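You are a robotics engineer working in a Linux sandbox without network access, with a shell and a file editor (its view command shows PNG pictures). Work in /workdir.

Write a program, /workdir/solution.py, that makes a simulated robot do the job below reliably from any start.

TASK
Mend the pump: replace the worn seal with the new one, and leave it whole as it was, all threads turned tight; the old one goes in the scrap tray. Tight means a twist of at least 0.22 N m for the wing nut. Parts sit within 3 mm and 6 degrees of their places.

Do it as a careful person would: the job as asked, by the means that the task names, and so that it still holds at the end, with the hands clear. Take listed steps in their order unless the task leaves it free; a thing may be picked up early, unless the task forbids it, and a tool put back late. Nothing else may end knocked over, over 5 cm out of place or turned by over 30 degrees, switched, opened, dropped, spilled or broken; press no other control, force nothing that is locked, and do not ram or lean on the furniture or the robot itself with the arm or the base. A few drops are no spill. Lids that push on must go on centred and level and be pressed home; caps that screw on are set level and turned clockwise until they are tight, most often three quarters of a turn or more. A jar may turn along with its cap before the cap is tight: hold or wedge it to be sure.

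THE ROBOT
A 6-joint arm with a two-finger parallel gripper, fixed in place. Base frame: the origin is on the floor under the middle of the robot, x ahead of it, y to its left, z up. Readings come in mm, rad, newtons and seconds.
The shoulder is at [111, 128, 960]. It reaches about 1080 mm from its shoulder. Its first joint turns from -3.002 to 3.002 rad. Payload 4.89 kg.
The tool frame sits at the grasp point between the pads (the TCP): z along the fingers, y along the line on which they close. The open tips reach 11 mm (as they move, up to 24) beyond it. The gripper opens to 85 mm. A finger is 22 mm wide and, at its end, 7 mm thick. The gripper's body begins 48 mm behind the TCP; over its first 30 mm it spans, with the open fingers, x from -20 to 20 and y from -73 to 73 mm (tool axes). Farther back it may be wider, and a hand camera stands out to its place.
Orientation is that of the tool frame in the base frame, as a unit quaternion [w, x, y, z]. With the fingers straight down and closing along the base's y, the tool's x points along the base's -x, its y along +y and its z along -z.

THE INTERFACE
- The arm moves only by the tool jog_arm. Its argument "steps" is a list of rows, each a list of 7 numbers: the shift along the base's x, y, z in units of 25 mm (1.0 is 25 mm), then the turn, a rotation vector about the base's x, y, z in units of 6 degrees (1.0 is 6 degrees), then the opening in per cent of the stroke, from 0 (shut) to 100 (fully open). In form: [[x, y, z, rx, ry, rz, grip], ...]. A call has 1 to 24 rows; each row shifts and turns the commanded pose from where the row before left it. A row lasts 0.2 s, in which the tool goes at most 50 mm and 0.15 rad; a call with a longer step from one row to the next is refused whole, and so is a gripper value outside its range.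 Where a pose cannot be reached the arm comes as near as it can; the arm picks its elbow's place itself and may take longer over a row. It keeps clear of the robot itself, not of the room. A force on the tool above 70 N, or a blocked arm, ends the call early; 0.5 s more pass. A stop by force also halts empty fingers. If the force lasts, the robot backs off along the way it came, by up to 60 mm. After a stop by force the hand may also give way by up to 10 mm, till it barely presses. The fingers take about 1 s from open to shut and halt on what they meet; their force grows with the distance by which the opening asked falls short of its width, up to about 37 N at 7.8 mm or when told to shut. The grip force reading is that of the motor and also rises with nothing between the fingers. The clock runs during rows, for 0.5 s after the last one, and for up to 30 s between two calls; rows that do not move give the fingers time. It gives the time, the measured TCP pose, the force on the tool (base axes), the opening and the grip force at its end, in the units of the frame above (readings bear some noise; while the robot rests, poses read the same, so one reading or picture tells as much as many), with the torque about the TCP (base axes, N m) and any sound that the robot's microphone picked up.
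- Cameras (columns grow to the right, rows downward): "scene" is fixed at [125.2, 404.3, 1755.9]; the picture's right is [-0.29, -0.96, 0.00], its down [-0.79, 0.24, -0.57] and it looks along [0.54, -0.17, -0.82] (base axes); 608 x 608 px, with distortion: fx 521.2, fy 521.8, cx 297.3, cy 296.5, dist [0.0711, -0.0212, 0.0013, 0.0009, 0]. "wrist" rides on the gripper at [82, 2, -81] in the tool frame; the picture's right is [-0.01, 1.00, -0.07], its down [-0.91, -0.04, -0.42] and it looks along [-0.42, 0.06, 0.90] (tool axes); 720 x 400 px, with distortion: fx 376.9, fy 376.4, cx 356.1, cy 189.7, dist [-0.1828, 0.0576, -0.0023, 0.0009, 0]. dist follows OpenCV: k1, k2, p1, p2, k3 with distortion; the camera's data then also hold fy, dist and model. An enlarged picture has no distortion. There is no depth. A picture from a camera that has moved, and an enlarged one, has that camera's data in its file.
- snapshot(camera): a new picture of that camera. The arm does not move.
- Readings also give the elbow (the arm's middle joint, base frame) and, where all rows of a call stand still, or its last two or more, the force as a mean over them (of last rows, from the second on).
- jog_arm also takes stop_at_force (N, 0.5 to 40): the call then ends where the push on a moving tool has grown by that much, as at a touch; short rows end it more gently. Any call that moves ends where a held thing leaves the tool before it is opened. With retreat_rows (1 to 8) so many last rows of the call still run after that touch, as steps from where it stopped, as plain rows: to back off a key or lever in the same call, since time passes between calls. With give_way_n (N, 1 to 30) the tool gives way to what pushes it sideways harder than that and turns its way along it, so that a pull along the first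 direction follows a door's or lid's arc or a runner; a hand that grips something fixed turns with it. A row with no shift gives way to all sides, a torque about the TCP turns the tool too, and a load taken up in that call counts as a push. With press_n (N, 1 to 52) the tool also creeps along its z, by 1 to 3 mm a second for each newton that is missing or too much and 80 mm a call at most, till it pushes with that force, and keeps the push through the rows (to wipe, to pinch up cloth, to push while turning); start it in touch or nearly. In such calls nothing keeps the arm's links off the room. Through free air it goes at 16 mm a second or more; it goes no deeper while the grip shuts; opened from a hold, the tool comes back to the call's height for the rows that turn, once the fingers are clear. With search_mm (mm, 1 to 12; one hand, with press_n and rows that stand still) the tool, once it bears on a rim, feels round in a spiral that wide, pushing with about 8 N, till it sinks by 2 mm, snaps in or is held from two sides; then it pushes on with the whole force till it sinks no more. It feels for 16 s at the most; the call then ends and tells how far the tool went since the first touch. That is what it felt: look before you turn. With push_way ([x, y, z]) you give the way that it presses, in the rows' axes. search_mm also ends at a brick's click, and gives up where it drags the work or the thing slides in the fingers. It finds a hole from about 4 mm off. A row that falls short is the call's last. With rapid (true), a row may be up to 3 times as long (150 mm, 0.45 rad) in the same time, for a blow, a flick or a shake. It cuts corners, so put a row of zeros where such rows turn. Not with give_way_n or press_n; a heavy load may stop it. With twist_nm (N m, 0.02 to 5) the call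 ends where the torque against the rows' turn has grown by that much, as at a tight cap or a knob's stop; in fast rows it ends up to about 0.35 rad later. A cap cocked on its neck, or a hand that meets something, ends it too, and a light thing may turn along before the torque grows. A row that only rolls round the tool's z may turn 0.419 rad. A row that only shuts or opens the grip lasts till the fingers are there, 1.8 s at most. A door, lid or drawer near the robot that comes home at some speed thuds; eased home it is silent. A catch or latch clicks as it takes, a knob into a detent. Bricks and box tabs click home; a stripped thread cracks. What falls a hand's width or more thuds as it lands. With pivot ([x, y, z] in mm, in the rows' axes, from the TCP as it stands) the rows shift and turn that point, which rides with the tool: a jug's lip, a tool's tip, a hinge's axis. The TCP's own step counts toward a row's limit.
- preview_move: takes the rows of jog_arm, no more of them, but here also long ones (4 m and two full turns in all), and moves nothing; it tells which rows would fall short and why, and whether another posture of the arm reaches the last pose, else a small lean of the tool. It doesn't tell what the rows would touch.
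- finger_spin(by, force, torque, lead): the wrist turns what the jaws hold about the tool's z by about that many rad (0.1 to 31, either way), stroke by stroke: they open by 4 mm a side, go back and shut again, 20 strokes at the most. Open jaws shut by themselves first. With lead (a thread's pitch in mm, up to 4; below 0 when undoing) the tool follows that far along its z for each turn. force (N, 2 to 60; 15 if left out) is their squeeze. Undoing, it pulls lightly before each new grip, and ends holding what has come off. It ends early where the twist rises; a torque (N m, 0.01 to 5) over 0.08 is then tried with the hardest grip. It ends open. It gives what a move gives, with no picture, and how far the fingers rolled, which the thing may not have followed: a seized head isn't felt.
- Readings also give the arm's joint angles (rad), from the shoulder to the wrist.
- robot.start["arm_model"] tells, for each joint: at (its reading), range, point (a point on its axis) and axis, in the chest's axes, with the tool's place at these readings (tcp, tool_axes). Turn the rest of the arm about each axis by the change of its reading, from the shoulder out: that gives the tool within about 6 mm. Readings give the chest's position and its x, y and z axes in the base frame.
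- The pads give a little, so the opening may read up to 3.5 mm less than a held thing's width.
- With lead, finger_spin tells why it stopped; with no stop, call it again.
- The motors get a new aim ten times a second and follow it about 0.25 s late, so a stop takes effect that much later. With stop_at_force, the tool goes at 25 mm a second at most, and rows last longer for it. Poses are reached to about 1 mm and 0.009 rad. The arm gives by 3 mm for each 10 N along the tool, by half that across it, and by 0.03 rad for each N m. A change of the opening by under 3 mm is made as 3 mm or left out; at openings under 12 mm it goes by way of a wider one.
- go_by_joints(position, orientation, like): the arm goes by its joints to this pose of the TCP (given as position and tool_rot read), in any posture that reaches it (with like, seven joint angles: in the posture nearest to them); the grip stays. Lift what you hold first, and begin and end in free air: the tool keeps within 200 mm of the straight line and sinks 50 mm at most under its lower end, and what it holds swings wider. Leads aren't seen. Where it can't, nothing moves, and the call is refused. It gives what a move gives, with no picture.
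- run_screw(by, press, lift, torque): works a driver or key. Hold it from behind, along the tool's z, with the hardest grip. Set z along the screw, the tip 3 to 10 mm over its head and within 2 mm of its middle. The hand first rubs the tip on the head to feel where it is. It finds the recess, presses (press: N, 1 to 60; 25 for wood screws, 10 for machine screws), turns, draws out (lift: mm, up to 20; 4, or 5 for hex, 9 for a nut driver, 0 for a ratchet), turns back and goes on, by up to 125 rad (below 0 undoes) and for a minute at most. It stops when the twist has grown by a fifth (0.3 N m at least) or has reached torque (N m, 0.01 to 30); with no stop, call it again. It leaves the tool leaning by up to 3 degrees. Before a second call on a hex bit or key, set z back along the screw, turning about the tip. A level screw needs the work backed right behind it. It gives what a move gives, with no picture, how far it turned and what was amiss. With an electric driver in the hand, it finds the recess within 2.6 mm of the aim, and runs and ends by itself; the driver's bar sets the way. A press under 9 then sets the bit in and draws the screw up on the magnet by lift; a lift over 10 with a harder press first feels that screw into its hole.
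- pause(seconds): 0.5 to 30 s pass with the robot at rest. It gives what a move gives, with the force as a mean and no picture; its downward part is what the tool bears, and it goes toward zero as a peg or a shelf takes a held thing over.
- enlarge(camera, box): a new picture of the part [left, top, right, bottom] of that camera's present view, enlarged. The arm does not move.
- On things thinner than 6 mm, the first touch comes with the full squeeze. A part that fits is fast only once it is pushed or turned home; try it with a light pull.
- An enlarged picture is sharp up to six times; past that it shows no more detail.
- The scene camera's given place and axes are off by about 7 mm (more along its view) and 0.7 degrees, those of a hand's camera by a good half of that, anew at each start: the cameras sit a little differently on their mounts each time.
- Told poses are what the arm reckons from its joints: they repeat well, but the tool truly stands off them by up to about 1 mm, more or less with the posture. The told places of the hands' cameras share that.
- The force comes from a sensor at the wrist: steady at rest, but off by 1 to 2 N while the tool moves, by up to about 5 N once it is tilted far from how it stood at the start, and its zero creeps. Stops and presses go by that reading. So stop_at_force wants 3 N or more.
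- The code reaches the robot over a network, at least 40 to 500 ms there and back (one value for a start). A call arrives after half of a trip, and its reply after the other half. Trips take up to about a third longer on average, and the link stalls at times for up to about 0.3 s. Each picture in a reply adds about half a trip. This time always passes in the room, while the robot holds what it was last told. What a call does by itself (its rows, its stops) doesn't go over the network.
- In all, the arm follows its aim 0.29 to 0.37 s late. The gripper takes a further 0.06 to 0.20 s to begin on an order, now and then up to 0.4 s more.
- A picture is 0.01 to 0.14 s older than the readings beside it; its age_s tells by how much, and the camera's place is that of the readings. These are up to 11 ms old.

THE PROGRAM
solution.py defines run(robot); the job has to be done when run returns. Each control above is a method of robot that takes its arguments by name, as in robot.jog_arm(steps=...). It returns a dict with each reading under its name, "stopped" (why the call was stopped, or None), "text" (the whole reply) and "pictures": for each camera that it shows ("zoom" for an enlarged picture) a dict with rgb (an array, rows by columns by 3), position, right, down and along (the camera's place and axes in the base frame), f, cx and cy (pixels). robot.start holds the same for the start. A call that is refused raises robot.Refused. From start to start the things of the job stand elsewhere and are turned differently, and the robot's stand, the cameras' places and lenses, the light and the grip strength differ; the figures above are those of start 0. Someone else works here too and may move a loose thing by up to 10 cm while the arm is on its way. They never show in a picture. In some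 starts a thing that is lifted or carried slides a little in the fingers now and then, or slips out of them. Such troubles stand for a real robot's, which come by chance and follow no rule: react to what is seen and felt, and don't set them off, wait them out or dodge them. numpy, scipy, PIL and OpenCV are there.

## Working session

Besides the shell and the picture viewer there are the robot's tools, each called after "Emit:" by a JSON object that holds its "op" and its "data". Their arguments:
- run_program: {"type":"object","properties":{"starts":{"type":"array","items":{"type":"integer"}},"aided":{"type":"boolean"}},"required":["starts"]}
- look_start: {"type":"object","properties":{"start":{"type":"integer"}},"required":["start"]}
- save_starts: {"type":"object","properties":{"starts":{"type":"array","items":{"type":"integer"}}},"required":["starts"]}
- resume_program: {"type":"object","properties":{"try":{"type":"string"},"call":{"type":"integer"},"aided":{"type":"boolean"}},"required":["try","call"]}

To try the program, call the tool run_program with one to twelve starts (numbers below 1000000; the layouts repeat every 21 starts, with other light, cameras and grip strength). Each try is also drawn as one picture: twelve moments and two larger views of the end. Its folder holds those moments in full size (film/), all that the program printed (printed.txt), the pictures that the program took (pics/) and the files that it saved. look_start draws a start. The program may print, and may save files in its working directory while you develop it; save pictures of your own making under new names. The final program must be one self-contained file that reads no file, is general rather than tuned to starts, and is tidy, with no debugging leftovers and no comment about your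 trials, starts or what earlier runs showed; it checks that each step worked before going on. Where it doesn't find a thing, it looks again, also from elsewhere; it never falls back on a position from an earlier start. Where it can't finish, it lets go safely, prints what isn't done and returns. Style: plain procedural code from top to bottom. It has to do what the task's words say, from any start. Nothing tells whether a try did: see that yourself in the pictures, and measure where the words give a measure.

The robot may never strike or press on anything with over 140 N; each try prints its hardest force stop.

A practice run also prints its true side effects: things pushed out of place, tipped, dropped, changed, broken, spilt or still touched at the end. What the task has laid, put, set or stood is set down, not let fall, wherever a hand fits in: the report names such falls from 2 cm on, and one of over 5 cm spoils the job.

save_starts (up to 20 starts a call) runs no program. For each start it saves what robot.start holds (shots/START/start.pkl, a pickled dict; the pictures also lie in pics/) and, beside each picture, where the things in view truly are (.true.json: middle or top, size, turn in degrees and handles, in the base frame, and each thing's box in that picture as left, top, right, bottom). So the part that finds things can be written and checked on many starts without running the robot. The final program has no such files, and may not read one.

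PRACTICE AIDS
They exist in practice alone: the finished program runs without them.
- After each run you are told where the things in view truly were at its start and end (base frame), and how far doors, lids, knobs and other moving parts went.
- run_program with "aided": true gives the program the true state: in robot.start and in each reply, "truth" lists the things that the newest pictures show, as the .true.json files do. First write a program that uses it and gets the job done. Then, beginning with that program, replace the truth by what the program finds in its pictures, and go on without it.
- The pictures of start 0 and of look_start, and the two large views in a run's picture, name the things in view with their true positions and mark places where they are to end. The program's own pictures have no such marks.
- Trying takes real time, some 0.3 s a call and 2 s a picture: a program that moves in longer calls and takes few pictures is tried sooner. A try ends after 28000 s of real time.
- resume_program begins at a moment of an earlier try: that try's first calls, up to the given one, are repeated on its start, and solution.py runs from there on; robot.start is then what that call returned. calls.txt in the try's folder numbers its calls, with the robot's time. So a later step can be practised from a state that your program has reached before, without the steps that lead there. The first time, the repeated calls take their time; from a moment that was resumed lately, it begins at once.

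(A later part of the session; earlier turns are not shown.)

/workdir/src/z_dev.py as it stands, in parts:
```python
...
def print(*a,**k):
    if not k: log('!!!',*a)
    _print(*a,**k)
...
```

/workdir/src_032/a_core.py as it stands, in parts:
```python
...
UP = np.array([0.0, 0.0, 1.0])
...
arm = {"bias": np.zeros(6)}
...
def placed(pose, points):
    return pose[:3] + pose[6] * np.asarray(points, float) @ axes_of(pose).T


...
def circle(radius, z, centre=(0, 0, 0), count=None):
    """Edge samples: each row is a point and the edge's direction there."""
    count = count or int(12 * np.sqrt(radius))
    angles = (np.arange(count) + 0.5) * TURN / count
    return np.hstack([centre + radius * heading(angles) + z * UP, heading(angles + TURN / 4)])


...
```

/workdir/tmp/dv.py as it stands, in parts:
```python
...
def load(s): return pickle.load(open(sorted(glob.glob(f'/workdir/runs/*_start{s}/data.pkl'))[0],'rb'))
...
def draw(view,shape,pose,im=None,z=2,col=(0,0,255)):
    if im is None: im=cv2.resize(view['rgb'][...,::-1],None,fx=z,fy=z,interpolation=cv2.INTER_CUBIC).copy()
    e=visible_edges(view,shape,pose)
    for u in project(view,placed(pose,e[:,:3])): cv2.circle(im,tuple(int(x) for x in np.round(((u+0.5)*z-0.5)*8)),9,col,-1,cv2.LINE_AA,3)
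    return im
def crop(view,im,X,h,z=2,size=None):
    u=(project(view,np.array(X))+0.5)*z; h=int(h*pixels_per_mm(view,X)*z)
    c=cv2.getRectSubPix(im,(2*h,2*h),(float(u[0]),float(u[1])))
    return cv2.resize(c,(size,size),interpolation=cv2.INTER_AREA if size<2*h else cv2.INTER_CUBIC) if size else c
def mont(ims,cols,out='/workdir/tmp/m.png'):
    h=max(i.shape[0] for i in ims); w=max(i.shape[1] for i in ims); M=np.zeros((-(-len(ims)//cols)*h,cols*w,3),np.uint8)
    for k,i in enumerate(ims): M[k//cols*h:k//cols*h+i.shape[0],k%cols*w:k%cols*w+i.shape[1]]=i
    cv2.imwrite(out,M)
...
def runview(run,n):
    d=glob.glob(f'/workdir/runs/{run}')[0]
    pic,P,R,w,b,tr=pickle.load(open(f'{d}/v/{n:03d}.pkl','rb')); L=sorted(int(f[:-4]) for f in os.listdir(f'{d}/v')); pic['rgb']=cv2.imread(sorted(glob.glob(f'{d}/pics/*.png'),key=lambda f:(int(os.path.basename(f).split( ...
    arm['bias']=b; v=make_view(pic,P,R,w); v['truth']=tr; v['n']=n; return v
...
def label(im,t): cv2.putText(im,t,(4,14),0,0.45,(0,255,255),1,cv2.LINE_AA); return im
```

```bash
cd /workdir; tmp/L 038_79 434 462 170 | grep -v SEE
```

```text
 434 0 restored /workdir/tmp/ck79.pkl
 435 794 reaches<travel [797.8 99.9 984.4] ln 0.1 rl -1.34 F [-0.4,1.4,-0.1] T [-0.22,-0.05,-0.03] w 53.5 
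 436 796 reaches<travel [794.6 91.8 984.1] ln 0.3 rl -0.94 F [-0.1,1.0,0.3] T [-0.17,-0.02,-0.01] w 53.5 
 437 797 reaches<travel [795.3 91.6 875. ] ln 0.3 rl -0.94 F [-0.2,0.5,0.4] T [-0.08,-0.01,-0.02] w 53.5 
 439 799 reaches<grasp [795.4 91.7 851.3] ln 0.3 rl -0.94 F [-0.4,1.0,1.0] T [-0.14,-0.03,-0.02] w 53.5 
 440 801 reaches<touches [795.2 91.6 825.6] ln 0.3 rl -0.94 F [-0.5,1.1,0.7] T [-0.19,-0.06,-0.03] w 53.5 
 442 803 reaches<settle [795.1 91.6 825.7] ln 0.3 rl -0.94 F [-0.6,1.2,0.6] T [-0.2,-0.07,-0.03] w 53.5 
 443 805 set_opening<grasp [795.1 91.6 825.7] ln 0.4 rl -0.94 F [-0.73,1.23,2.3] T [-0.24,0.01,-0.04] w 39.2 
 444 805 HOLD casing True [0.05 0.43 81.75] [0.21 -0.24] est [794.8 91.32 743.95] true ([796.0,96.0,784.0],171.0,0,744.0)
 445 807 reaches<rise [794.7 91.4 844.9] ln 0.3 rl -0.94 F [-0.5,0.8,-1.8] T [-0.13,-0.03,-0.03] w 39.2 
 446 809 reaches<travel [795.4 91.2 1040.9] ln 0.1 rl -0.94 F [-0.4,0.9,-1.6] T [-0.15,-0.04,-0.03] w 39.2 
 447 811 reaches<travel [809.5 -246.8 1040.5] ln 0.3 rl -2.60 F [-0.2,0.9,-2.0] T [-0.15,0.0,-0.03] w 39.2 
 448 812 reaches<travel [809.6 -246.3 1029.1] ln 0.4 rl -2.60 F [-0.3,1.4,-1.6] T [-0.23,-0.02,-0.01] w 39.2 
 449 812 HOLD casing True [-0.26 0.33 81.65] [0.07 -0.32] est [809.71 -245.98 947.45] true ([805.0,-244.0,987.0],-119.0,0,948.0)
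 450 815 reaches<touches [809.7 -246.3 1003.6] ln 0.4 rl -2.60 F [-0.4,1.4,-1.0] T [-0.21,-0.04,0.01] w 39.2 
 450 815 SINK casing False 6 [0.13 0.44 63.36] entry 60.7
 451 816 reaches<settle [809.7 -246.1 1003. ] ln 0.4 rl -2.60 F [-0.6,1.4,-0.9] T [-0.21,-0.07,0.0] w 39.2 
 452 817 reaches<settle [809.7 -246.1 1003. ] ln 0.4 rl -2.60 F [-0.8,1.4,-1.1] T [-0.21,-0.1,0.01] w 39.2 
 453 818 reaches<settle [809.7 -246.1 1003. ] ln 0.4 rl -2.60 F [-0.9,1.3,-0.8] T [-0.19,-0.12,0.01] w 39.2 
 454 824 reaches<touches [810. -247.2 966.7] ln 0.4 rl -2.60 F [-0.2,1.2,-1.6] T [-0.18,0.02,0.0] w 39.2 
 455 829 reaches<touches [809.6 -247. 939.9] ln 0.3 rl -2.60 F [-0.6,1.0,-1.0] T [-0.21,-0.09,0.0] w 39.2 STOP22
 455 829 SINK casing True 6 [-0.05 -0.4 -0.34] entry 60.7
 456 831 set_opening<release [809.6 -246.9 940. ] ln 0.4 rl -2.60 F [-0.51,1.11,0.31] T [-0.13,-0.04,-0.01] w 54.0 
 457 831 ONPUMP casing True [0. 0. 0.] ([805.0,-245.0,898.0],-119.0,0,858.0)
 458 832 reaches<rise [809.7 -246.8 979.4] ln 0.4 rl -2.60 F [-0.4,0.6,0.0] T [-0.12,-0.04,-0.03] w 54.0 
 459 834 reaches<travel [809.7 -246.9 983.9] ln 0.4 rl -2.60 F [-0.6,0.9,-0.1] T [-0.13,-0.06,-0.05] w 70.0 
 460 838 reaches<travel [809.5 -246.8 1022. ] ln 0.3 rl 0.02 F [-0.2,1.0,0.4] T [-0.14,-0.02,-0.02] w 70.0 
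 461 838 === CHECKPOINT 13 call 461 rt 947 fit and tighten the third wing nut
 462 842 reaches<travel [779. -472.6 984.7] ln 0.3 rl 0.31 F [-0.4,0.7,0.4] T [-0.12,0.0,-0.03] w 44.8 
```

Emit:
{"op": "run_program", "data": {"starts": [71,82,83,84,85,86,87,88,89,90,91,92], "aided": true}}

```text
start 71: the program ran to its end; ended at 1550 s after 881 calls; force stops 0; side effects: none; picture: runs/039_start71/film.png
truly, at the start (base frame, mm): pool pump motor middle [794.0, -43.0, 839.0], turned -64.0 degrees; new seal middle [991.0, -116.0, 757.0], turned -22.0 degrees; pump casing middle [786.0, -47.0, 907.0], turned -64.0 degrees; wing nut middle [844.0, -19.0, 931.0], turned 56.0 degrees; wing nut middle [742.0, -12.0, 932.0], turned -49.0 degrees; wing nut middle [787.0, -103.0, 930.0], turned -64.0 degrees; tray top [738.0, 338.0, 752.0], turned -61.0 degrees
truly, at the end (base frame, mm): pool pump motor middle [794.0, -43.0, 839.0], turned -64.0 degrees; brass impeller middle [791.0, -45.0, 908.0], turned -64.0 degrees; pump casing middle [500.0, 348.0, 790.0], turned -71.0 degrees; wing nut middle [793.0, 125.0, 758.0], turned 165.0 degrees; wing nut middle [874.0, 140.0, 758.0], turned -16.0 degrees; wing nut middle [716.0, 156.0, 758.0], turned -31.0 degrees; tray top [738.0, 338.0, 752.0], turned -61.0 degrees; white mailer right inner wall middle [345.0, 646.0, 750.0], turned to 0.0 degrees (shut 90.0, open 0.0); white mailer right wall top middle [325.0, 675.0, 750.0], turned to 0.0 degrees (shut 90.0, open 0.0); bearing box middle [403.0, 534.0, 757.0], turned -76.0 degrees; white mailer right outer wall middle [306.0, 703.0, 750.0], turned to 0.0 degrees (shut 90.0, open 0.0); white mailer right front ear middle [226.0, 658.0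, 750.0], turned to -0.0 degrees (shut 90.0, open 0.0)
truly, parts that move: white mailer right inner wall turns from 90 (shut) to 0 (open) degrees: 0 at the start, 0 to 0 on the way, 0 at the end; white mailer right wall top turns from 90 (shut) to 0 (open) degrees: 0 at the start, 0 to 0 on the way, 0 at the end; white mailer right back ear turns from 90 (shut) to 0 (open) degrees: 0 at the start, 0 to 0 on the way, 0 at the end; white mailer right outer wall turns from 90 (shut) to 0 (open) degrees: 0 at the start, 0 to 0 on the way, 0 at the end; white mailer right lid wing turns from 90 (shut) to 0 (open) degrees: 0 at the start, 0 to 0 on the way, 0 at the end; white mailer right front ear turns from 90 (shut) to 0 (open) degrees: -0 at the start, -0 to -0 on the way, -0 at the end
While trying to take off the casing: the casing slipped out of the fingers.
While trying to take off the casing: the casing was not found.
While trying to take off the casing: the casing was not found.
While trying to take off the casing: the casing was not found.
While trying to take off the casing: the casing was not found.
While trying to take off the casing: the casing was not found.
While trying to take off the casing: the casing was not found.
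While trying to take off the casing: the casing was not found.
While trying to take off the casing: the casing was not found.
While trying to take off the casing: the casing was not found.
Not done: take off the casing; take off the impeller; take off the spring; put the worn seal in the scrap tray; fit the new seal; fit the spring; fit the impeller; fit the casing; fit and tighten the third wing nut; fit and tighten the second wing nut; fit and tighten the first wing nut; make sure that the worn seal is still in the scrap tray.

start 82: the program ran to its end; ended at 1301 s after 705 calls; force stops 0; side effects: none; picture: runs/039_start82/film.png
truly, at the start (base frame, mm): pool pump motor middle [696.0, 403.0, 824.0], turned -11.0 degrees; new seal middle [867.0, 238.0, 748.0], turned -123.0 degrees; pump casing middle [694.0, 395.0, 888.0], turned -11.0 degrees; wing nut middle [705.0, 454.0, 911.0], turned 17.0 degrees; wing nut middle [643.0, 381.0, 911.0], turned -124.0 degrees; wing nut middle [737.0, 364.0, 910.0], turned -11.0 degrees; tray top [504.0, 646.0, 743.0], turned -33.0 degrees
truly, at the end (base frame, mm): pool pump motor middle [696.0, 403.0, 824.0], turned -11.0 degrees; pump casing middle [694.0, 395.0, 888.0], turned -11.0 degrees; wing nut middle [705.0, 454.0, 910.0], turned 89.0 degrees; wing nut middle [643.0, 382.0, 910.0], turned 89.0 degrees; wing nut middle [737.0, 364.0, 910.0], turned -130.0 degrees; worn seal middle [505.0, 647.0, 750.0], turned -45.0 degrees; tray top [504.0, 646.0, 743.0], turned -33.0 degrees; scrap tray middle [504.0, 646.0, 751.0], turned -33.0 degrees
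While trying to fit the spring: the spring is not where it was.
The third wing nut is tight at 0.42 N m.
The second wing nut is tight at 0.38 N m.
The first wing nut is tight at 0.37 N m.
The pump is mended.

start 83: the program ran to its end; ended at 1044 s after 639 calls; force stops 0; side effects: none; picture: runs/039_start83/film.png
truly, at the start (base frame, mm): pool pump motor middle [731.0, 471.0, 831.0], turned -101.0 degrees; new seal middle [918.0, 149.0, 749.0], turned -49.0 degrees; pump casing middle [722.0, 473.0, 899.0], turned -101.0 degrees; wing nut middle [785.0, 461.0, 922.0], turned -101.0 degrees; wing nut middle [709.0, 528.0, 922.0], turned -101.0 degrees; wing nut middle [689.0, 428.0, 922.0], turned -101.0 degrees; tray top [545.0, 613.0, 744.0], turned -40.0 degrees
truly, at the end (base frame, mm): pool pump motor middle [731.0, 471.0, 831.0], turned -101.0 degrees; pump casing middle [722.0, 473.0, 898.0], turned -102.0 degrees; wing nut middle [785.0, 460.0, 922.0], turned -173.0 degrees; wing nut middle [709.0, 528.0, 922.0], turned -167.0 degrees; wing nut middle [689.0, 428.0, 922.0], turned 149.0 degrees; worn seal middle [544.0, 613.0, 751.0], turned -45.0 degrees; tray top [545.0, 613.0, 744.0], turned -40.0 degrees; scrap tray middle [545.0, 613.0, 752.0], turned -40.0 degrees; carbon brush box middle [325.0, 780.0, 749.0], turned -6.0 degrees
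While trying to fit the casing: the casing is not where it was.
The third wing nut is tight at 0.39 N m.
The second wing nut is tight at 0.40 N m.
The first wing nut is tight at 0.45 N m.
The pump is mended.

start 84: the program ran to its end; ended at 1268 s after 691 calls; force stops 0; side effects: none; picture: runs/039_start84/film.png
truly, at the start (base frame, mm): pool pump motor middle [609.0, 415.0, 838.0], turned -69.0 degrees; new seal middle [873.0, 371.0, 752.0], turned 120.0 degrees; pump casing middle [600.0, 412.0, 910.0], turned -69.0 degrees; wing nut middle [664.0, 436.0, 935.0], turned -69.0 degrees; wing nut middle [557.0, 454.0, 936.0], turned 61.0 degrees; wing nut middle [595.0, 352.0, 935.0], turned -69.0 degrees; tray top [722.0, 578.0, 746.0], turned -50.0 degrees
truly, at the end (base frame, mm): pool pump motor middle [609.0, 415.0, 838.0], turned -69.0 degrees; pump casing middle [600.0, 413.0, 910.0], turned -70.0 degrees; wing nut middle [664.0, 436.0, 935.0], turned 49.0 degrees; wing nut middle [557.0, 454.0, 935.0], turned 57.0 degrees; wing nut middle [595.0, 352.0, 935.0], turned 16.0 degrees; worn seal middle [722.0, 579.0, 753.0], turned -60.0 degrees; tray top [722.0, 579.0, 746.0], turned -50.0 degrees; scrap tray middle [722.0, 579.0, 754.0], turned -50.0 degrees; pump leaflet middle [968.0, 676.0, 875.0], turned -29.0 degrees; seal card middle [863.0, 353.0, 743.0], turned -6.0 degrees
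truly, parts that move: white mailer right inner wall turns from 90 (shut) to 0 (open) degrees: 0 at the start, 0 to 0 on the way, 0 at the end; white mailer right wall top turns from 90 (shut) to 0 (open) degrees: 0 at the start, 0 to 0 on the way, 0 at the end; white mailer right back ear turns from 90 (shut) to 0 (open) degrees: 0 at the start, 0 to 0 on the way, 0 at the end; white mailer right outer wall turns from 90 (shut) to 0 (open) degrees: 0 at the start, 0 to 0 on the way, 0 at the end; white mailer right front ear turns from 90 (shut) to 0 (open) degrees: -0 at the start, -0 to -0 on the way, -0 at the end; white mailer right lid wing turns from 90 (shut) to 0 (open) degrees: 0 at the start, 0 to 0 on the way, 0 at the end
While trying to take off the third wing nut: the surface under the third wing nut was not felt where it should be.
While trying to take off the third wing nut: the surface under the third wing nut was not felt where it should be.
While trying to take off the third wing nut: the surface under the third wing nut was not felt where it should be.
While trying to take off the third wing nut: the surface under the third wing nut was not felt where it should be.
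While trying to take off the third wing nut: the surface under the third wing nut was not felt where it should be.
While trying to take off the third wing nut: the surface under the third wing nut was not felt where it should be.
The third wing nut is tight at 0.38 N m.
The second wing nut is tight at 0.46 N m.
The first wing nut is tight at 0.41 N m.
The pump is mended.

start 85: the program ran to its end; ended at 1139 s after 631 calls; force stops 0; side effects: none; picture: runs/039_start85/film.png
truly, at the start (base frame, mm): pool pump motor middle [805.0, 371.0, 835.0], turned -69.0 degrees; new seal middle [889.0, 147.0, 755.0], turned -42.0 degrees; pump casing middle [796.0, 368.0, 903.0], turned -69.0 degrees; wing nut middle [856.0, 391.0, 928.0], turned 122.0 degrees; wing nut middle [756.0, 407.0, 926.0], turned -69.0 degrees; wing nut middle [792.0, 312.0, 928.0], turned 73.0 degrees; tray top [621.0, 509.0, 749.0], turned -52.0 degrees
truly, at the end (base frame, mm): pool pump motor middle [805.0, 371.0, 835.0], turned -69.0 degrees; pump casing middle [796.0, 368.0, 903.0], turned -69.0 degrees; wing nut middle [856.0, 391.0, 926.0], turned -33.0 degrees; wing nut middle [756.0, 407.0, 926.0], turned 150.0 degrees; worn seal middle [622.0, 509.0, 756.0], turned -59.0 degrees; tray top [621.0, 509.0, 749.0], turned -52.0 degrees; scrap tray middle [621.0, 509.0, 757.0], turned -52.0 degrees; carbon brush box middle [396.0, 758.0, 774.0], turned 65.0 degrees
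truly, parts that move: white mailer right inner wall turns from 90 (shut) to 0 (open) degrees: 0 at the start, 0 to 0 on the way, 0 at the end; white mailer right lid wing turns from 90 (shut) to 0 (open) degrees: 0 at the start, 0 to 0 on the way, 0 at the end; white mailer right back ear turns from 90 (shut) to 0 (open) degrees: 0 at the start, 0 to 0 on the way, 0 at the end; white mailer right wall top turns from 90 (shut) to 0 (open) degrees: 0 at the start, 0 to 0 on the way, 0 at the end; white mailer right outer wall turns from 90 (shut) to 0 (open) degrees: 0 at the start, 0 to 0 on the way, 0 at the end
The third wing nut is tight at 0.42 N m.
The second wing nut is tight at 0.46 N m.
The first wing nut is tight at 0.41 N m.
The pump is mended.

start 86: the program ran to its end; ended at 1213 s after 649 calls; force stops 0; side effects: none; picture: runs/039_start86/film.png
truly, at the start (base frame, mm): pool pump motor middle [865.0, 303.0, 830.0], turned -34.0 degrees; new seal middle [888.0, 85.0, 752.0], turned 147.0 degrees; pump casing middle [860.0, 296.0, 895.0], turned -34.0 degrees; wing nut middle [894.0, 347.0, 917.0], turned 120.0 degrees; wing nut middle [807.0, 304.0, 918.0], turned -131.0 degrees; wing nut middle [888.0, 250.0, 918.0], turned -58.0 degrees; tray top [652.0, 215.0, 747.0], turned -155.0 degrees
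truly, at the end (base frame, mm): pool pump motor middle [865.0, 303.0, 830.0], turned -34.0 degrees; pump casing middle [861.0, 297.0, 895.0], turned -33.0 degrees; wing nut middle [895.0, 347.0, 917.0], turned -91.0 degrees; wing nut middle [807.0, 304.0, 917.0], turned 76.0 degrees; wing nut middle [889.0, 250.0, 917.0], turned 12.0 degrees; worn seal middle [653.0, 215.0, 754.0], turned -75.0 degrees; tray top [652.0, 215.0, 747.0], turned -155.0 degrees; scrap tray middle [652.0, 215.0, 755.0], turned -155.0 degrees; seal card middle [899.0, 101.0, 744.0], turned -58.0 degrees
The third wing nut is tight at 0.43 N m.
The second wing nut is tight at 0.37 N m.
The first wing nut is tight at 0.37 N m.
The pump is mended.

start 87: the program ran to its end; ended at 1318 s after 655 calls; force stops 0; side effects: none; picture: runs/039_start87/film.png
truly, at the start (base frame, mm): pool pump motor middle [845.0, -21.0, 823.0], turned -45.0 degrees; new seal middle [1038.0, -3.0, 741.0], turned 116.0 degrees; pump casing middle [838.0, -27.0, 893.0], turned -45.0 degrees; wing nut middle [885.0, 19.0, 916.0], turned -45.0 degrees; wing nut middle [784.0, -8.0, 916.0], turned -45.0 degrees; wing nut middle [858.0, -81.0, 916.0], turned -45.0 degrees; tray top [771.0, 205.0, 735.0], turned 0.0 degrees
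truly, at the end (base frame, mm): pool pump motor middle [845.0, -21.0, 823.0], turned -45.0 degrees; pump casing middle [838.0, -27.0, 893.0], turned -45.0 degrees; wing nut middle [885.0, 19.0, 916.0], turned 149.0 degrees; wing nut middle [784.0, -8.0, 916.0], turned 130.0 degrees; wing nut middle [858.0, -81.0, 916.0], turned 110.0 degrees; worn seal middle [772.0, 204.0, 742.0], turned -90.0 degrees; tray top [771.0, 205.0, 735.0], turned 0.0 degrees; scrap tray middle [771.0, 205.0, 743.0], turned 0.0 degrees; pump leaflet middle [1135.0, 199.0, 863.0], turned -55.0 degrees; seal card middle [1026.0, 0.0, 732.0], turned -49.0 degrees
truly, parts that move: white mailer right inner wall turns from 90 (shut) to 0 (open) degrees: 0 at the start, 0 to 0 on the way, 0 at the end
The third wing nut is tight at 0.41 N m.
The second wing nut is tight at 0.44 N m.
The first wing nut is tight at 0.42 N m.
The pump is mended.

start 88: the program ran to its end; ended at 1192 s after 753 calls; force stops 0; side effects: none; picture: runs/039_start88/film.png
truly, at the start (base frame, mm): pool pump motor middle [805.0, 427.0, 824.0], turned -72.0 degrees; new seal middle [1007.0, 195.0, 750.0], turned -42.0 degrees; pump casing middle [797.0, 424.0, 886.0], turned -72.0 degrees; wing nut middle [852.0, 442.0, 907.0], turned -72.0 degrees; wing nut middle [762.0, 462.0, 908.0], turned -35.0 degrees; wing nut middle [790.0, 373.0, 908.0], turned -41.0 degrees; tray top [658.0, 577.0, 746.0], turned -44.0 degrees
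truly, at the end (base frame, mm): pool pump motor middle [805.0, 427.0, 824.0], turned -73.0 degrees; pump casing middle [798.0, 424.0, 886.0], turned -73.0 degrees; wing nut middle [854.0, 441.0, 907.0], turned 117.0 degrees; wing nut middle [763.0, 462.0, 907.0], turned 64.0 degrees; wing nut middle [790.0, 373.0, 907.0], turned -6.0 degrees; worn seal middle [657.0, 577.0, 752.0], turned -59.0 degrees; tray top [658.0, 577.0, 746.0], turned -44.0 degrees; scrap tray middle [658.0, 577.0, 754.0], turned -44.0 degrees; bearing box middle [316.0, 655.0, 750.0], turned -88.0 degrees
While trying to take off the impeller: the impeller slipped out of the fingers.
While trying to fit the new seal: the new seal slipped out of the fingers.
The third wing nut is tight at 0.44 N m.
The second wing nut is tight at 0.38 N m.
The first wing nut is tight at 0.38 N m.
The pump is mended.

start 89: the program ran to its end; ended at 1280 s after 679 calls; force stops 0; side effects: none; picture: runs/039_start89/film.png
truly, at the start (base frame, mm): pool pump motor middle [880.0, 236.0, 834.0], turned -68.0 degrees; new seal middle [935.0, 88.0, 750.0], turned 178.0 degrees; pump casing middle [871.0, 233.0, 904.0], turned -68.0 degrees; wing nut middle [932.0, 258.0, 929.0], turned 68.0 degrees; wing nut middle [829.0, 272.0, 927.0], turned -68.0 degrees; wing nut middle [868.0, 175.0, 928.0], turned -164.0 degrees; tray top [714.0, 510.0, 745.0], turned -62.0 degrees
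truly, at the end (base frame, mm): pool pump motor middle [879.0, 236.0, 834.0], turned -68.0 degrees; pump casing middle [870.0, 233.0, 904.0], turned -68.0 degrees; wing nut middle [932.0, 258.0, 927.0], turned 149.0 degrees; wing nut middle [828.0, 272.0, 927.0], turned -24.0 degrees; wing nut middle [867.0, 175.0, 927.0], turned -64.0 degrees; worn seal middle [714.0, 510.0, 752.0], turned -60.0 degrees; tray top [714.0, 510.0, 745.0], turned -62.0 degrees; scrap tray middle [714.0, 510.0, 753.0], turned -62.0 degrees; carbon brush box middle [562.0, 788.0, 750.0], turned 9.0 degrees; bearing box middle [411.0, 659.0, 750.0], turned -11.0 degrees
The third wing nut is tight at 0.39 N m.
The second wing nut is tight at 0.39 N m.
The first wing nut is tight at 0.37 N m.
The pump is mended.

start 90: the program ran to its end; ended at 1261 s after 690 calls; force stops 0; side effects: none; picture: runs/039_start90/film.png
truly, at the start (base frame, mm): pool pump motor middle [797.0, 199.0, 825.0], turned -69.0 degrees; new seal middle [968.0, -122.0, 750.0], turned 101.0 degrees; pump casing middle [790.0, 196.0, 889.0], turned -69.0 degrees; wing nut middle [846.0, 217.0, 912.0], turned 145.0 degrees; wing nut middle [752.0, 233.0, 911.0], turned -69.0 degrees; wing nut middle [785.0, 144.0, 911.0], turned -69.0 degrees; tray top [709.0, 418.0, 745.0], turned -67.0 degrees
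truly, at the end (base frame, mm): 
While trying to fit the spring: the spring is not where it was.
The third wing nut is tight at 0.39 N m.
The second wing nut is tight at 0.43 N m.
The first wing nut is tight at 0.39 N m.
The pump is mended.

start 91: the program ran to its end; ended at 1139 s after 647 calls; force stops 0; side effects: none; picture: runs/039_start91/film.png
truly, at the start (base frame, mm): pool pump motor middle [805.0, 197.0, 833.0], turned 3.0 degrees; new seal middle [963.0, 15.0, 754.0], turned -72.0 degrees; pump casing middle [805.0, 188.0, 899.0], turned 3.0 degrees; wing nut middle [802.0, 250.0, 922.0], turned 167.0 degrees; wing nut middle [756.0, 162.0, 923.0], turned 59.0 degrees; wing nut middle [856.0, 167.0, 923.0], turned 18.0 degrees; tray top [676.0, 460.0, 749.0], turned -63.0 degrees
truly, at the end (base frame, mm): pool pump motor middle [805.0, 197.0, 833.0], turned 3.0 degrees; pump casing middle [806.0, 188.0, 899.0], turned 3.0 degrees; wing nut middle [802.0, 250.0, 922.0], turned -102.0 degrees; wing nut middle [856.0, 167.0, 922.0], turned -147.0 degrees; worn seal middle [676.0, 459.0, 756.0], turned -60.0 degrees; tray top [676.0, 460.0, 749.0], turned -63.0 degrees; scrap tray middle [676.0, 460.0, 757.0], turned -63.0 degrees
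The third wing nut is tight at 0.41 N m.
The second wing nut is tight at 0.40 N m.
The first wing nut is tight at 0.44 N m.
The pump is mended.

start 92: the program ran to its end; ended at 644 s after 340 calls; force stops 0; side effects: none; picture: runs/039_start92/film.png
truly, at the start (base frame, mm): pool pump motor middle [794.0, -43.0, 839.0], turned -64.0 degrees; new seal middle [991.0, -116.0, 757.0], turned -22.0 degrees; brass impeller middle [791.0, -45.0, 908.0], turned -64.0 degrees; pump casing middle [786.0, -47.0, 907.0], turned -64.0 degrees; wing nut middle [844.0, -19.0, 931.0], turned 56.0 degrees; wing nut middle [742.0, -12.0, 932.0], turned -49.0 degrees; wing nut middle [787.0, -103.0, 930.0], turned -64.0 degrees; tray top [738.0, 338.0, 752.0], turned -61.0 degrees
truly, at the end (base frame, mm): pool pump motor middle [794.0, -43.0, 839.0], turned -64.0 degrees; new seal middle [782.0, 25.0, 762.0], turned 90.0 degrees; seal spring middle [739.0, 180.0, 755.0], turned -91.0 degrees; brass impeller middle [831.0, 220.0, 758.0], turned -91.0 degrees; pump casing middle [575.0, 473.0, 789.0], turned -61.0 degrees; wing nut middle [800.0, 131.0, 758.0], turned 164.0 degrees; wing nut middle [879.0, 144.0, 758.0], turned -16.0 degrees; wing nut middle [680.0, 135.0, 758.0], turned -16.0 degrees; seal card middle [975.0, -108.0, 749.0], turned -28.0 degrees; pump leaflet middle [1119.0, 144.0, 878.0], turned -50.0 degrees; scrap tray middle [738.0, 338.0, 761.0], turned -61.0 degrees
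truly, parts that move: white mailer right inner wall turns from 90 (shut) to 0 (open) degrees: 0 at the start, 0 to 0 on the way, 0 at the end; white mailer right wall top turns from 90 (shut) to 0 (open) degrees: 0 at the start, 0 to 0 on the way, 0 at the end; white mailer right back ear turns from 90 (shut) to 0 (open) degrees: 0 at the start, 0 to 0 on the way, 0 at the end; white mailer right outer wall turns from 90 (shut) to 0 (open) degrees: 0 at the start, 0 to 0 on the way, 0 at the end; white mailer right lid wing turns from 90 (shut) to 0 (open) degrees: 0 at the start, 0 to 0 on the way, 0 at the end
While trying to fit the new seal: the new seal slipped out of the fingers.
While trying to fit the new seal: the fingers met something beside the new seal.
While trying to fit the new seal: the fingers met something beside the new seal.
While trying to fit the new seal: the fingers met something beside the new seal.
While trying to fit the new seal: the fingers met something beside the new seal.
While trying to fit the new seal: the fingers met something beside the new seal.
While trying to fit the new seal: the fingers met something beside the new seal.
While trying to fit the new seal: the fingers met something beside the new seal.
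While trying to fit the new seal: the fingers met something beside the new seal.
While trying to fit the new seal: the fingers met something beside the new seal.
Not done: fit the new seal; fit the spring; fit the impeller; fit the casing; fit and tighten the third wing nut; fit and tighten the second wing nut; fit and tighten the first wing nut; make sure that the worn seal is still in the scrap tray.
```

```bash
cd /workdir; grep '!!!' runs/039_start71/log.txt | head -3| cut -c1-150; grep '!!!' runs/039_start92/log.txt | head -5| cut -c1-150;  grep '!!!' runs/039_start84/log.txt | head -7| cut -c1-50; n=$(grep '!!!' runs/039_start71/log.txt | head -1 | awk '{print $1}'); tmp/L 039_71 $((n-3)) $((n+14)) 130
```

```text
 228  499 !!! While trying to take off the casing: the casing slipped out of the fingers.
 297  599 !!! While trying to take off the casing: the casing was not found.
 370  714 !!! While trying to take off the casing: the casing was not found.
 306  540 !!! While trying to fit the new seal: the new seal slipped out of the fingers.
 313  547 !!! found new seal [782.05  26.21 747.99] 91 ([782.0, 26.0, 762.0], 90.0, 90, 744.0)
 315  558 !!! While trying to fit the new seal: the fingers met something beside the new seal.
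 318  569 !!! While trying to fit the new seal: the fingers met something beside the new seal.
 321  579 !!! While trying to fit the new seal: the fingers met something beside the new seal.
 171  379 !!! While trying to take off the third w
 177  393 !!! While trying to take off the third w
 183  407 !!! While trying to take off the third w
 189  420 !!! While trying to take off the third w
 195  434 !!! While trying to take off the third w
 201  446 !!! While trying to take off the third w
 514  952 !!! The third wing nut is tight at 0.38 
 225 492 reaches<rise [790.9 -44.2 1024.2] ln 0.1 rl -0.70 F [-0.1,0.7,-1.8] T [-0.1,-0.03,0.0] w 40.3 
 226 493 reaches<travel [790.3 -44.5 1052.1] ln 0.1 rl -0.70 F [-0.2,0.8,-2.0] T [-0.12,-0.04,-0.01] w 40.3 
 227 498 reaches<travel [600.7 492.5 1051.6] ln 0.3 rl 0.04 F [0.1,0.6,-1.6] T [-0.07,-0.02,0.01] w 40.3 
 228 499 reaches<travel [600.9 492.8 901.9] ln 0.4 rl 0.03 F [-0.2,0.4,1.0] T [-0.05,-0.04,0.02] w 0.0 heard: thud stopped in row 
 228 499 !!! While trying to take off the casing: the casing slipped out of the fingers.
 229 501 set_opening<clear_hand [600.8 492.8 901.6] ln 0.2 rl 0.03 F [0.09,0.51,0.76] T [-0.09,0.0,0.0] w 16.8 
 230 503 reaches<rise [600.3 492.7 992.8] ln 0.1 rl 0.03 F [0.0,0.9,0.7] T [-0.13,0.0,0.0] w 16.8 
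 231 504 reaches<travel [600.4 493.5 1017.9] ln 0.1 rl -0.00 F [0.2,0.6,0.5] T [-0.11,0.04,-0.02] w 85.1 
 233 504 CERT CASING 233 [713.62 335.79 748.63] tilt 0 cert 0.11
 233 504 CERT CASING 233 [713.62 335.79 748.63] tilt 0 cert 0.11
 234 504 CERT CASING 234 [695.48 356.31 748.63] tilt 0 cert 0.09
 234 504 CERT CASING 234 [695.48 356.31 748.63] tilt 0 cert 0.09
 235 504 CERT CASING 235 [729.84 315.88 748.63] tilt 0 cert 0.02
 235 504 CERT CASING 235 [729.84 315.88 748.63] tilt 0 cert 0.02
 236 504 CERT CASING 236 [975.45 309.9 748.63] tilt 0 cert 0.08
 236 504 CERT CASING 236 [975.45 309.9 748.63] tilt 0 cert 0.08
 237 513 reaches<travel [626.7 450.4 1018.5] ln 0.3 rl -1.50 F [-0.2,0.8,0.1] T [-0.13,-0.02,-0.01] w 85.1 
 239 513 CERT CASING 239 [496.07 350.54 748.63] tilt 0 cert 0.20
 239 513 CERT CASING 239 [496.07 350.54 748.63] tilt 0 cert 0.20
 240 513 CERT CASING 240 [458.31 685.1 748.63] tilt 0 cert 0.04
 240 513 CERT CASING 240 [458.31 685.1 748.63] tilt 0 cert 0.04
 241 513 CERT CASING 241 [491.96 698.68 748.63] tilt 0 cert 0.06
 241 513 CERT CASING 241 [491.96 698.68 748.63] tilt 0 cert 0.06
 242 513 CERT CASING 242 [817.68 709.81 748.63] tilt 0 cert 0.00
 242 513 CERT CASING 242 [817.68 709.81 748.63] tilt 0 cert 0.00
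```

```bash
cd /workdir; tmp/L 039_92 306 322 150; tmp/L 039_84 161 178 150;  tmp/L 039_84 201 210 150; python3 - <<'E'
exec(open('/workdir/tmp/dv.py').read())
ims=[]
for r,n in (('039_start71',238),('039_start71',239),('039_start92',313),('039_start84',169)):
    try:
        v=runview(r,n); ims.append(label(v['rgb'][...,::-1].copy(),r+' %d'%n))
        if n==239: print([t for t in v['truth'] if 'casing' in t['name']])
    except Exception as e: print(r,n,e)
mont(ims,2)
E
```

```text
 306 540 reaches<travel [735.7 83.3 974. ] ln 0.2 rl 1.43 F [-0.1,0.3,-0.1] T [-0.05,-0.02,-0.01] w 0.0 heard: thud stopped in row 6: the held thing l
 306 540 !!! While trying to fit the new seal: the new seal slipped out of the fingers.
 307 541 set_opening<clear_hand [735.7 83.3 974.4] ln 0.2 rl 1.43 F [-0.02,0.18,-0.11] T [-0.02,0.0,-0.02] w 16.8 
 308 542 reaches<rise [735.9 83.2 992.7] ln 0.2 rl 1.43 F [-0.7,0.3,0.1] T [-0.05,-0.1,-0.01] w 16.8 
 309 544 reaches<travel [735.8 83.1 994.2] ln 0.3 rl 1.43 F [-1.0,0.2,-0.3] T [-0.03,-0.14,-0.02] w 85.2 
 310 547 reaches<travel [735.8 84. 1017.4] ln 0.2 rl 0.00 F [-0.5,1.2,-0.3] T [-0.16,-0.08,-0.01] w 85.2 
 312 547 CERT SEAL 312 [664.98 349.63 747.99] tilt 0 cert 0.08
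 312 547 CERT SEAL 312 [680.01 359.57 762.1 ] tilt 92 cert 0.00
 313 547 CERT SEAL 313 [785.32 24.26 747.99] tilt 0 cert 0.22
 313 547 CERT SEAL 313 [775.75 26.2 762.82] tilt 91 cert 0.88
 313 547 !!! found new seal [782.05 26.21 747.99] 91 ([782.0,26.0,762.0],90.0,90,744.0)
 314 552 reaches<travel [781.6 34.2 994.6] ln 19.8 rl 1.45 F [-0.7,-0.1,0.0] T [-0.01,-0.1,0.08] w 48.0 
 315 558 reaches<touches [782.3 34.5 882.9] ln 20.1 rl 1.45 F [-0.2,-0.1,1.3] T [0.08,-0.03,0.06] w 48.0 STOP24
 315 558 !!! While trying to fit the new seal: the fingers met something beside the new seal.
 316 560 reaches<rise [781.4 34.5 992.6] ln 20.1 rl 1.45 F [-0.6,-0.7,-1.3] T [0.01,-0.11,0.06] w 48.0 
 317 563 reaches<travel [781.3 33.3 994.6] ln 17.3 rl 1.44 F [-0.2,-0.3,0.0] T [0.03,-0.05,0.04] w 48.0 
 318 569 reaches<touches [782.5 33.2 883.7] ln 17.5 rl 1.44 F [-0.6,0.1,1.6] T [0.09,-0.08,0.09] w 48.0 STOP24
 318 569 !!! While trying to fit the new seal: the fingers met something beside the new seal.
 319 571 reaches<rise [781.6 32.7 991.7] ln 17.1 rl 1.44 F [0.5,-0.5,0.4] T [0.07,0.04,0.01] w 48.0 
 320 574 reaches<travel [781.5 32.4 994.3] ln 17.1 rl 1.44 F [0.0,-0.3,-0.3] T [0.03,-0.02,0.02] w 48.0 
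 321 579 reaches<touches [782. 33.2 883.8] ln 17.3 rl 1.44 F [-0.6,0.1,1.8] T [0.11,-0.09,0.07] w 48.0 STOP24
 321 579 !!! While trying to fit the new seal: the fingers met something beside the new seal.
 322 581 reaches<rise [781.3 32.8 992. ] ln 17.3 rl 1.44 F [-0.2,-0.6,0.2] T [0.08,-0.05,0.03] w 48.0 
 161 360 set_opening<grip_hub [595.2 352.5 957.6] ln 0.1 rl 3.01 F [0.45,0.78,-0.16] T [-0.13,0.12,-0.01] w 13.9 
 162 362 turn_nut<stroke [595.4 352.3 958.2] ln 0.1 rl -0.12 F [0.3,1.1,-0.5] T [-0.12,0.07,-0.03] w 13.9 
 163 365 turn_nut<stroke [595.2 352.5 959.1] ln 0.0 rl -3.02 F [0.3,0.7,-0.6] T [-0.1,0.06,-0.01] w 13.9 
 164 366 comes_off<unscrew [595.2 352.5 962.5] ln 0.0 rl -3.02 F [0.5,0.81,-0.75] T [-0.1,0.12,-0.02] w 13.9 
 165 368 reaches<rise [595.4 352.4 975.3] ln 0.1 rl -3.02 F [0.5,0.9,-0.8] T [-0.12,0.09,-0.02] w 4.1 
 166 368 SEE look_in_hand<look_in_hand NUT [166] [596.85 353.27 948.94] [0.08 -0.21 13.51] k 1.034 sup 0.49
 166 368 HOLD third wing nut True [1.56 -0.49 26.36] [-0.11 0.04] est [596.85 353.27 948.94] true ([595.0,352.0,944.0],-166.0,0,933.0)
 167 370 reaches<travel [594.8 352.5 1002.5] ln 0.0 rl -3.02 F [0.6,0.8,-0.5] T [-0.09,0.1,-0.02] w 4.1 
 168 374 reaches<travel [448.6 621.8 1002.9] ln 0.2 rl -0.24 F [0.3,0.9,-0.5] T [-0.1,0.06,0.0] w 4.1 
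 169 376 reaches<travel [448.6 621. 809.5] ln 0.3 rl -0.23 F [0.6,1.3,-0.6] T [-0.18,0.1,0.0] w 4.1 
 170 376 SEE look_in_hand<look_in_hand NUT [170] [448.22 619.89 783.13] [0.09 0.02 -120.65] k 1.034 sup 0.36
 170 376 HOLD third wing nut True [1.25 -0.29 26.36] [-0.15 0.08] est [448.22 619.89 783.13] true ([449.0,621.0,779.0],61.0,0,768.0)
 171 379 reaches<touches [448.7 621.1 783.5] ln 0.3 rl -0.23 F [0.5,0.7,-0.2] T [-0.1,0.11,0.0] w 4.1 STOP7
 171 379 !!! While trying to take off the third wing nut: the surface under the third wing nut was not felt where it should be.
 172 382 reaches<rise [448.4 620.9 849.1] ln 0.3 rl -0.23 F [0.8,1.1,-1.1] T [-0.13,0.13,-0.03] w 4.1 
 173 384 reaches<travel [448.5 620.9 1002.9] ln 0.3 rl -0.23 F [0.5,1.6,-0.6] T [-0.21,0.09,-0.03] w 4.1 
 174 388 reaches<travel [837.8 251.3 1001.7] ln 0.2 rl 0.12 F [0.6,1.3,-0.7] T [-0.18,0.09,-0.01] w 4.1 
 175 390 reaches<travel [837.7 252. 808.8] ln 0.2 rl 0.13 F [0.2,1.0,-0.5] T [-0.13,0.04,0.0] w 4.1 
 176 390 SEE look_in_hand<look_in_hand NUT [176] [835.96 251.68 782.44] [-0.19 0.1 180.05] k 1.034 sup 0.43
 176 390 HOLD third wing nut True [1.8 -0.24 26.36] [-0.22 0.07] est [835.96 251.68 782.44] true ([837.0,252.0,777.0],1.0,1,766.0)
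 177 393 reaches<touches [837.9 251.7 784.4] ln 0.2 rl 0.13 F [0.3,1.0,0.1] T [-0.13,0.07,0.0] w 4.1 STOP7
 177 393 !!! While trying to take off the third wing nut: the surface under the third wing nut was not felt where it should be.
 178 396 reaches<rise [837.6 251.5 849.1] ln 0.2 rl 0.13 F [0.4,0.6,-0.6] T [-0.07,0.08,-0.03] w 4.1 
 201 446 reaches<touches [414.3 732.1 784.6] ln 8.7 rl -0.07 F [0.4,0.4,-0.4] T [-0.08,0.1,0.01] w 4.1 STOP7
 201 446 !!! While trying to take off the third wing nut: the surface under the third wing nut was not felt where it should be.
 202 450 reaches<rise [414.1 731.9 849.2] ln 8.7 rl -0.07 F [0.0,0.8,-0.9] T [-0.11,0.01,-0.03] w 4.1 
 203 452 reaches<travel [414.3 731.8 1004.2] ln 8.7 rl -0.07 F [0.6,0.6,-1.0] T [-0.04,0.09,-0.01] w 4.1 
 204 456 reaches<travel [792. 348.4 1003.7] ln 3.5 rl -0.75 F [0.2,0.5,-0.4] T [-0.06,0.02,-0.01] w 4.1 
 205 457 reaches<travel [792.2 348.4 811.6] ln 3.6 rl -0.76 F [0.1,0.6,-0.9] T [-0.07,0.02,0.0] w 4.1 
 206 457 SEE look_in_hand<look_in_hand NUT [206] [797.35 352.96 783.7 ] [-0.22 -0.04 -122.89] k 1.034 sup 0.24
 206 457 SEE look_in_hand<look_in_hand NUT [206] [796.79 352.97 777.85] [-3.65 1.97 -119.77] k 1.034 sup 0.39
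 206 457 HOLD third wing nut True [-6.38 0.42 33.76] [-3.93 -3.45] est [796.79 352.97 777.85] true ([793.0,347.0,780.0],60.0,4,769.0)
 207 461 reaches<touches [792.4 348.7 784.1] ln 3.5 rl -0.75 F [0.0,0.8,-0.1] T [-0.12,0.03,0.0] w 4.1 STOP7
 208 462 set_opening<release [792.5 348.7 784.1] ln 3.5 rl -0.75 F [0.22,0.95,-0.23] T [-0.1,0.05,0.01] w 32.0 
 209 463 reaches<rise [792.2 348.6 819. ] ln 3.5 rl -0.75 F [0.3,0.5,-0.7] T [-0.08,0.05,-0.02] w 32.0 
 210 466 reaches<rise [792. 348.8 998.9] ln 3.6 rl -0.75 F [0.3,0.4,-0.3] T [-0.04,0.06,-0.02] w 32.0 
[{'name': 'pump casing', 'centre': [500.0, 348.0, 790.0], 'size': [121.0, 148.0, 81.0], 'yaw': -71.0, 'tilt': 144, 'foot_top_z': [702.0, 877.0]}]
039_start84 169 [Errno 2] No such file or directory: '/workdir/runs/039_start84/v/169.pkl'
```

View /workdir/tmp/m.png

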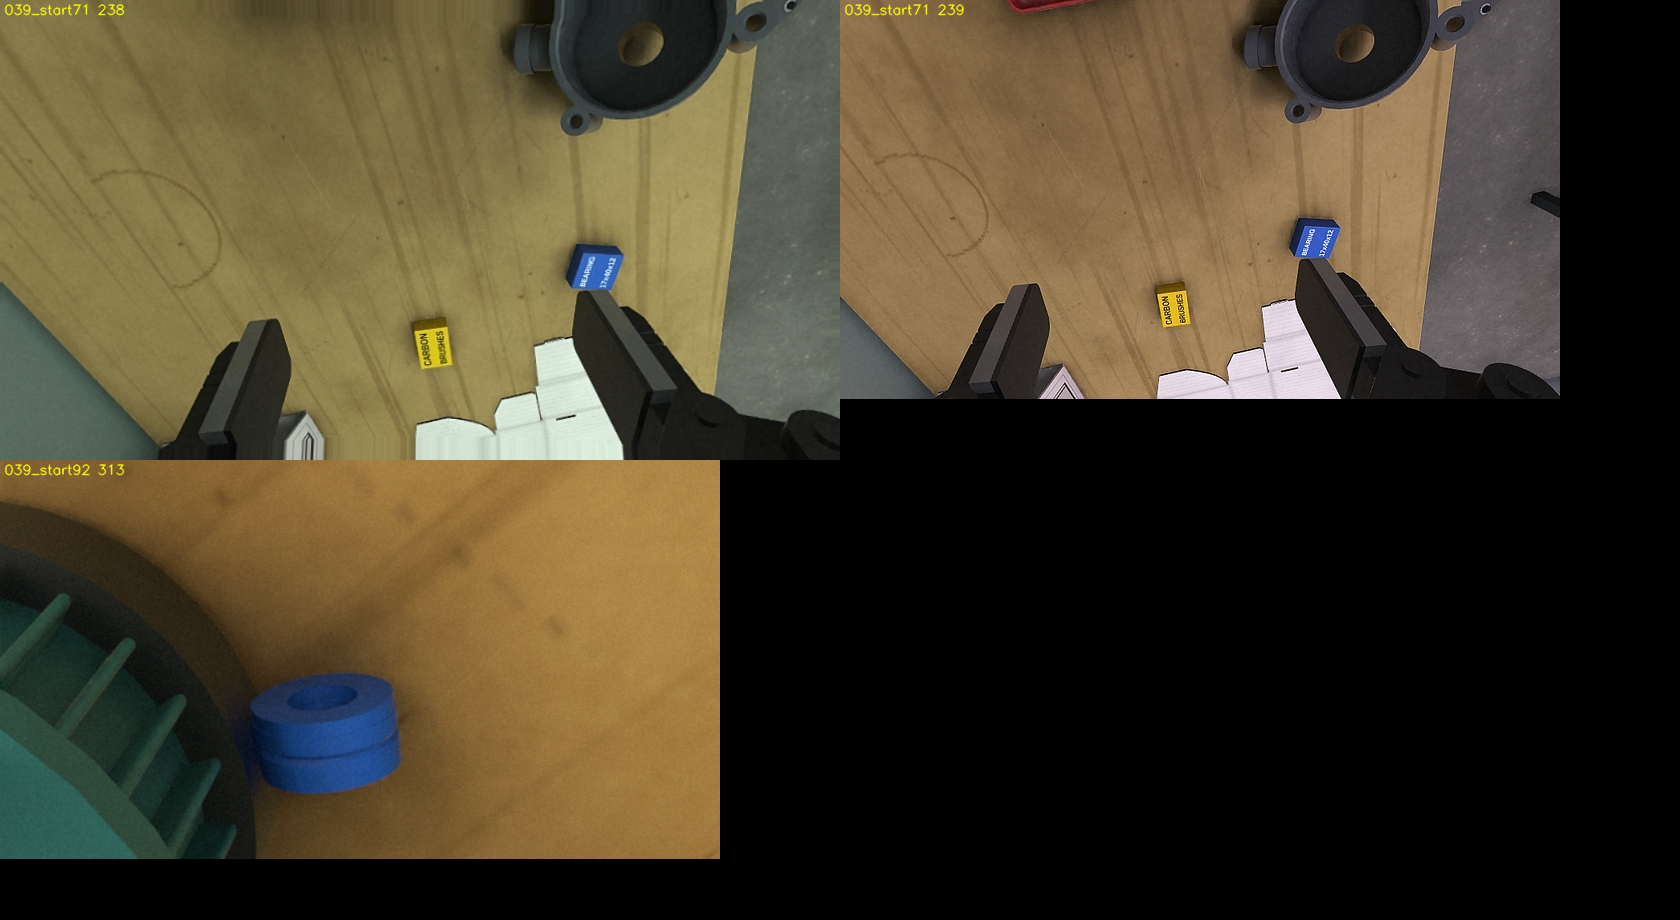

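```bash
cd /workdir; python3 - <<'E'
exec(open('/workdir/tmp/dv.py').read())
ims=[]
S={"edges":np.vstack([circle(58,0),circle(58,25),circle(71,108),circle(71,121),circle(36,50,(52,0,0)),circle(36,105,(52,0,0))]),"solids":[]}
for r,ns in (('039_start92',(3,9,311)),('039_start91',(5,11)),('039_start82',(11,13)),('039_start83',(7,))):
    i,n,a,w=pickle.load(open(f'/workdir/runs/{r}/ck01.pkl','rb'))
    for n in ns:
        v=runview(r,n); arm['bias']=a['bias']
        ims.append(label(crop(v,draw(v,S,w['pump'],z=3),placed(w['pump'],80*UP),120,z=3,size=450),r+' %d'%n))
mont(ims,4)
E
```

```text
(no output)
```

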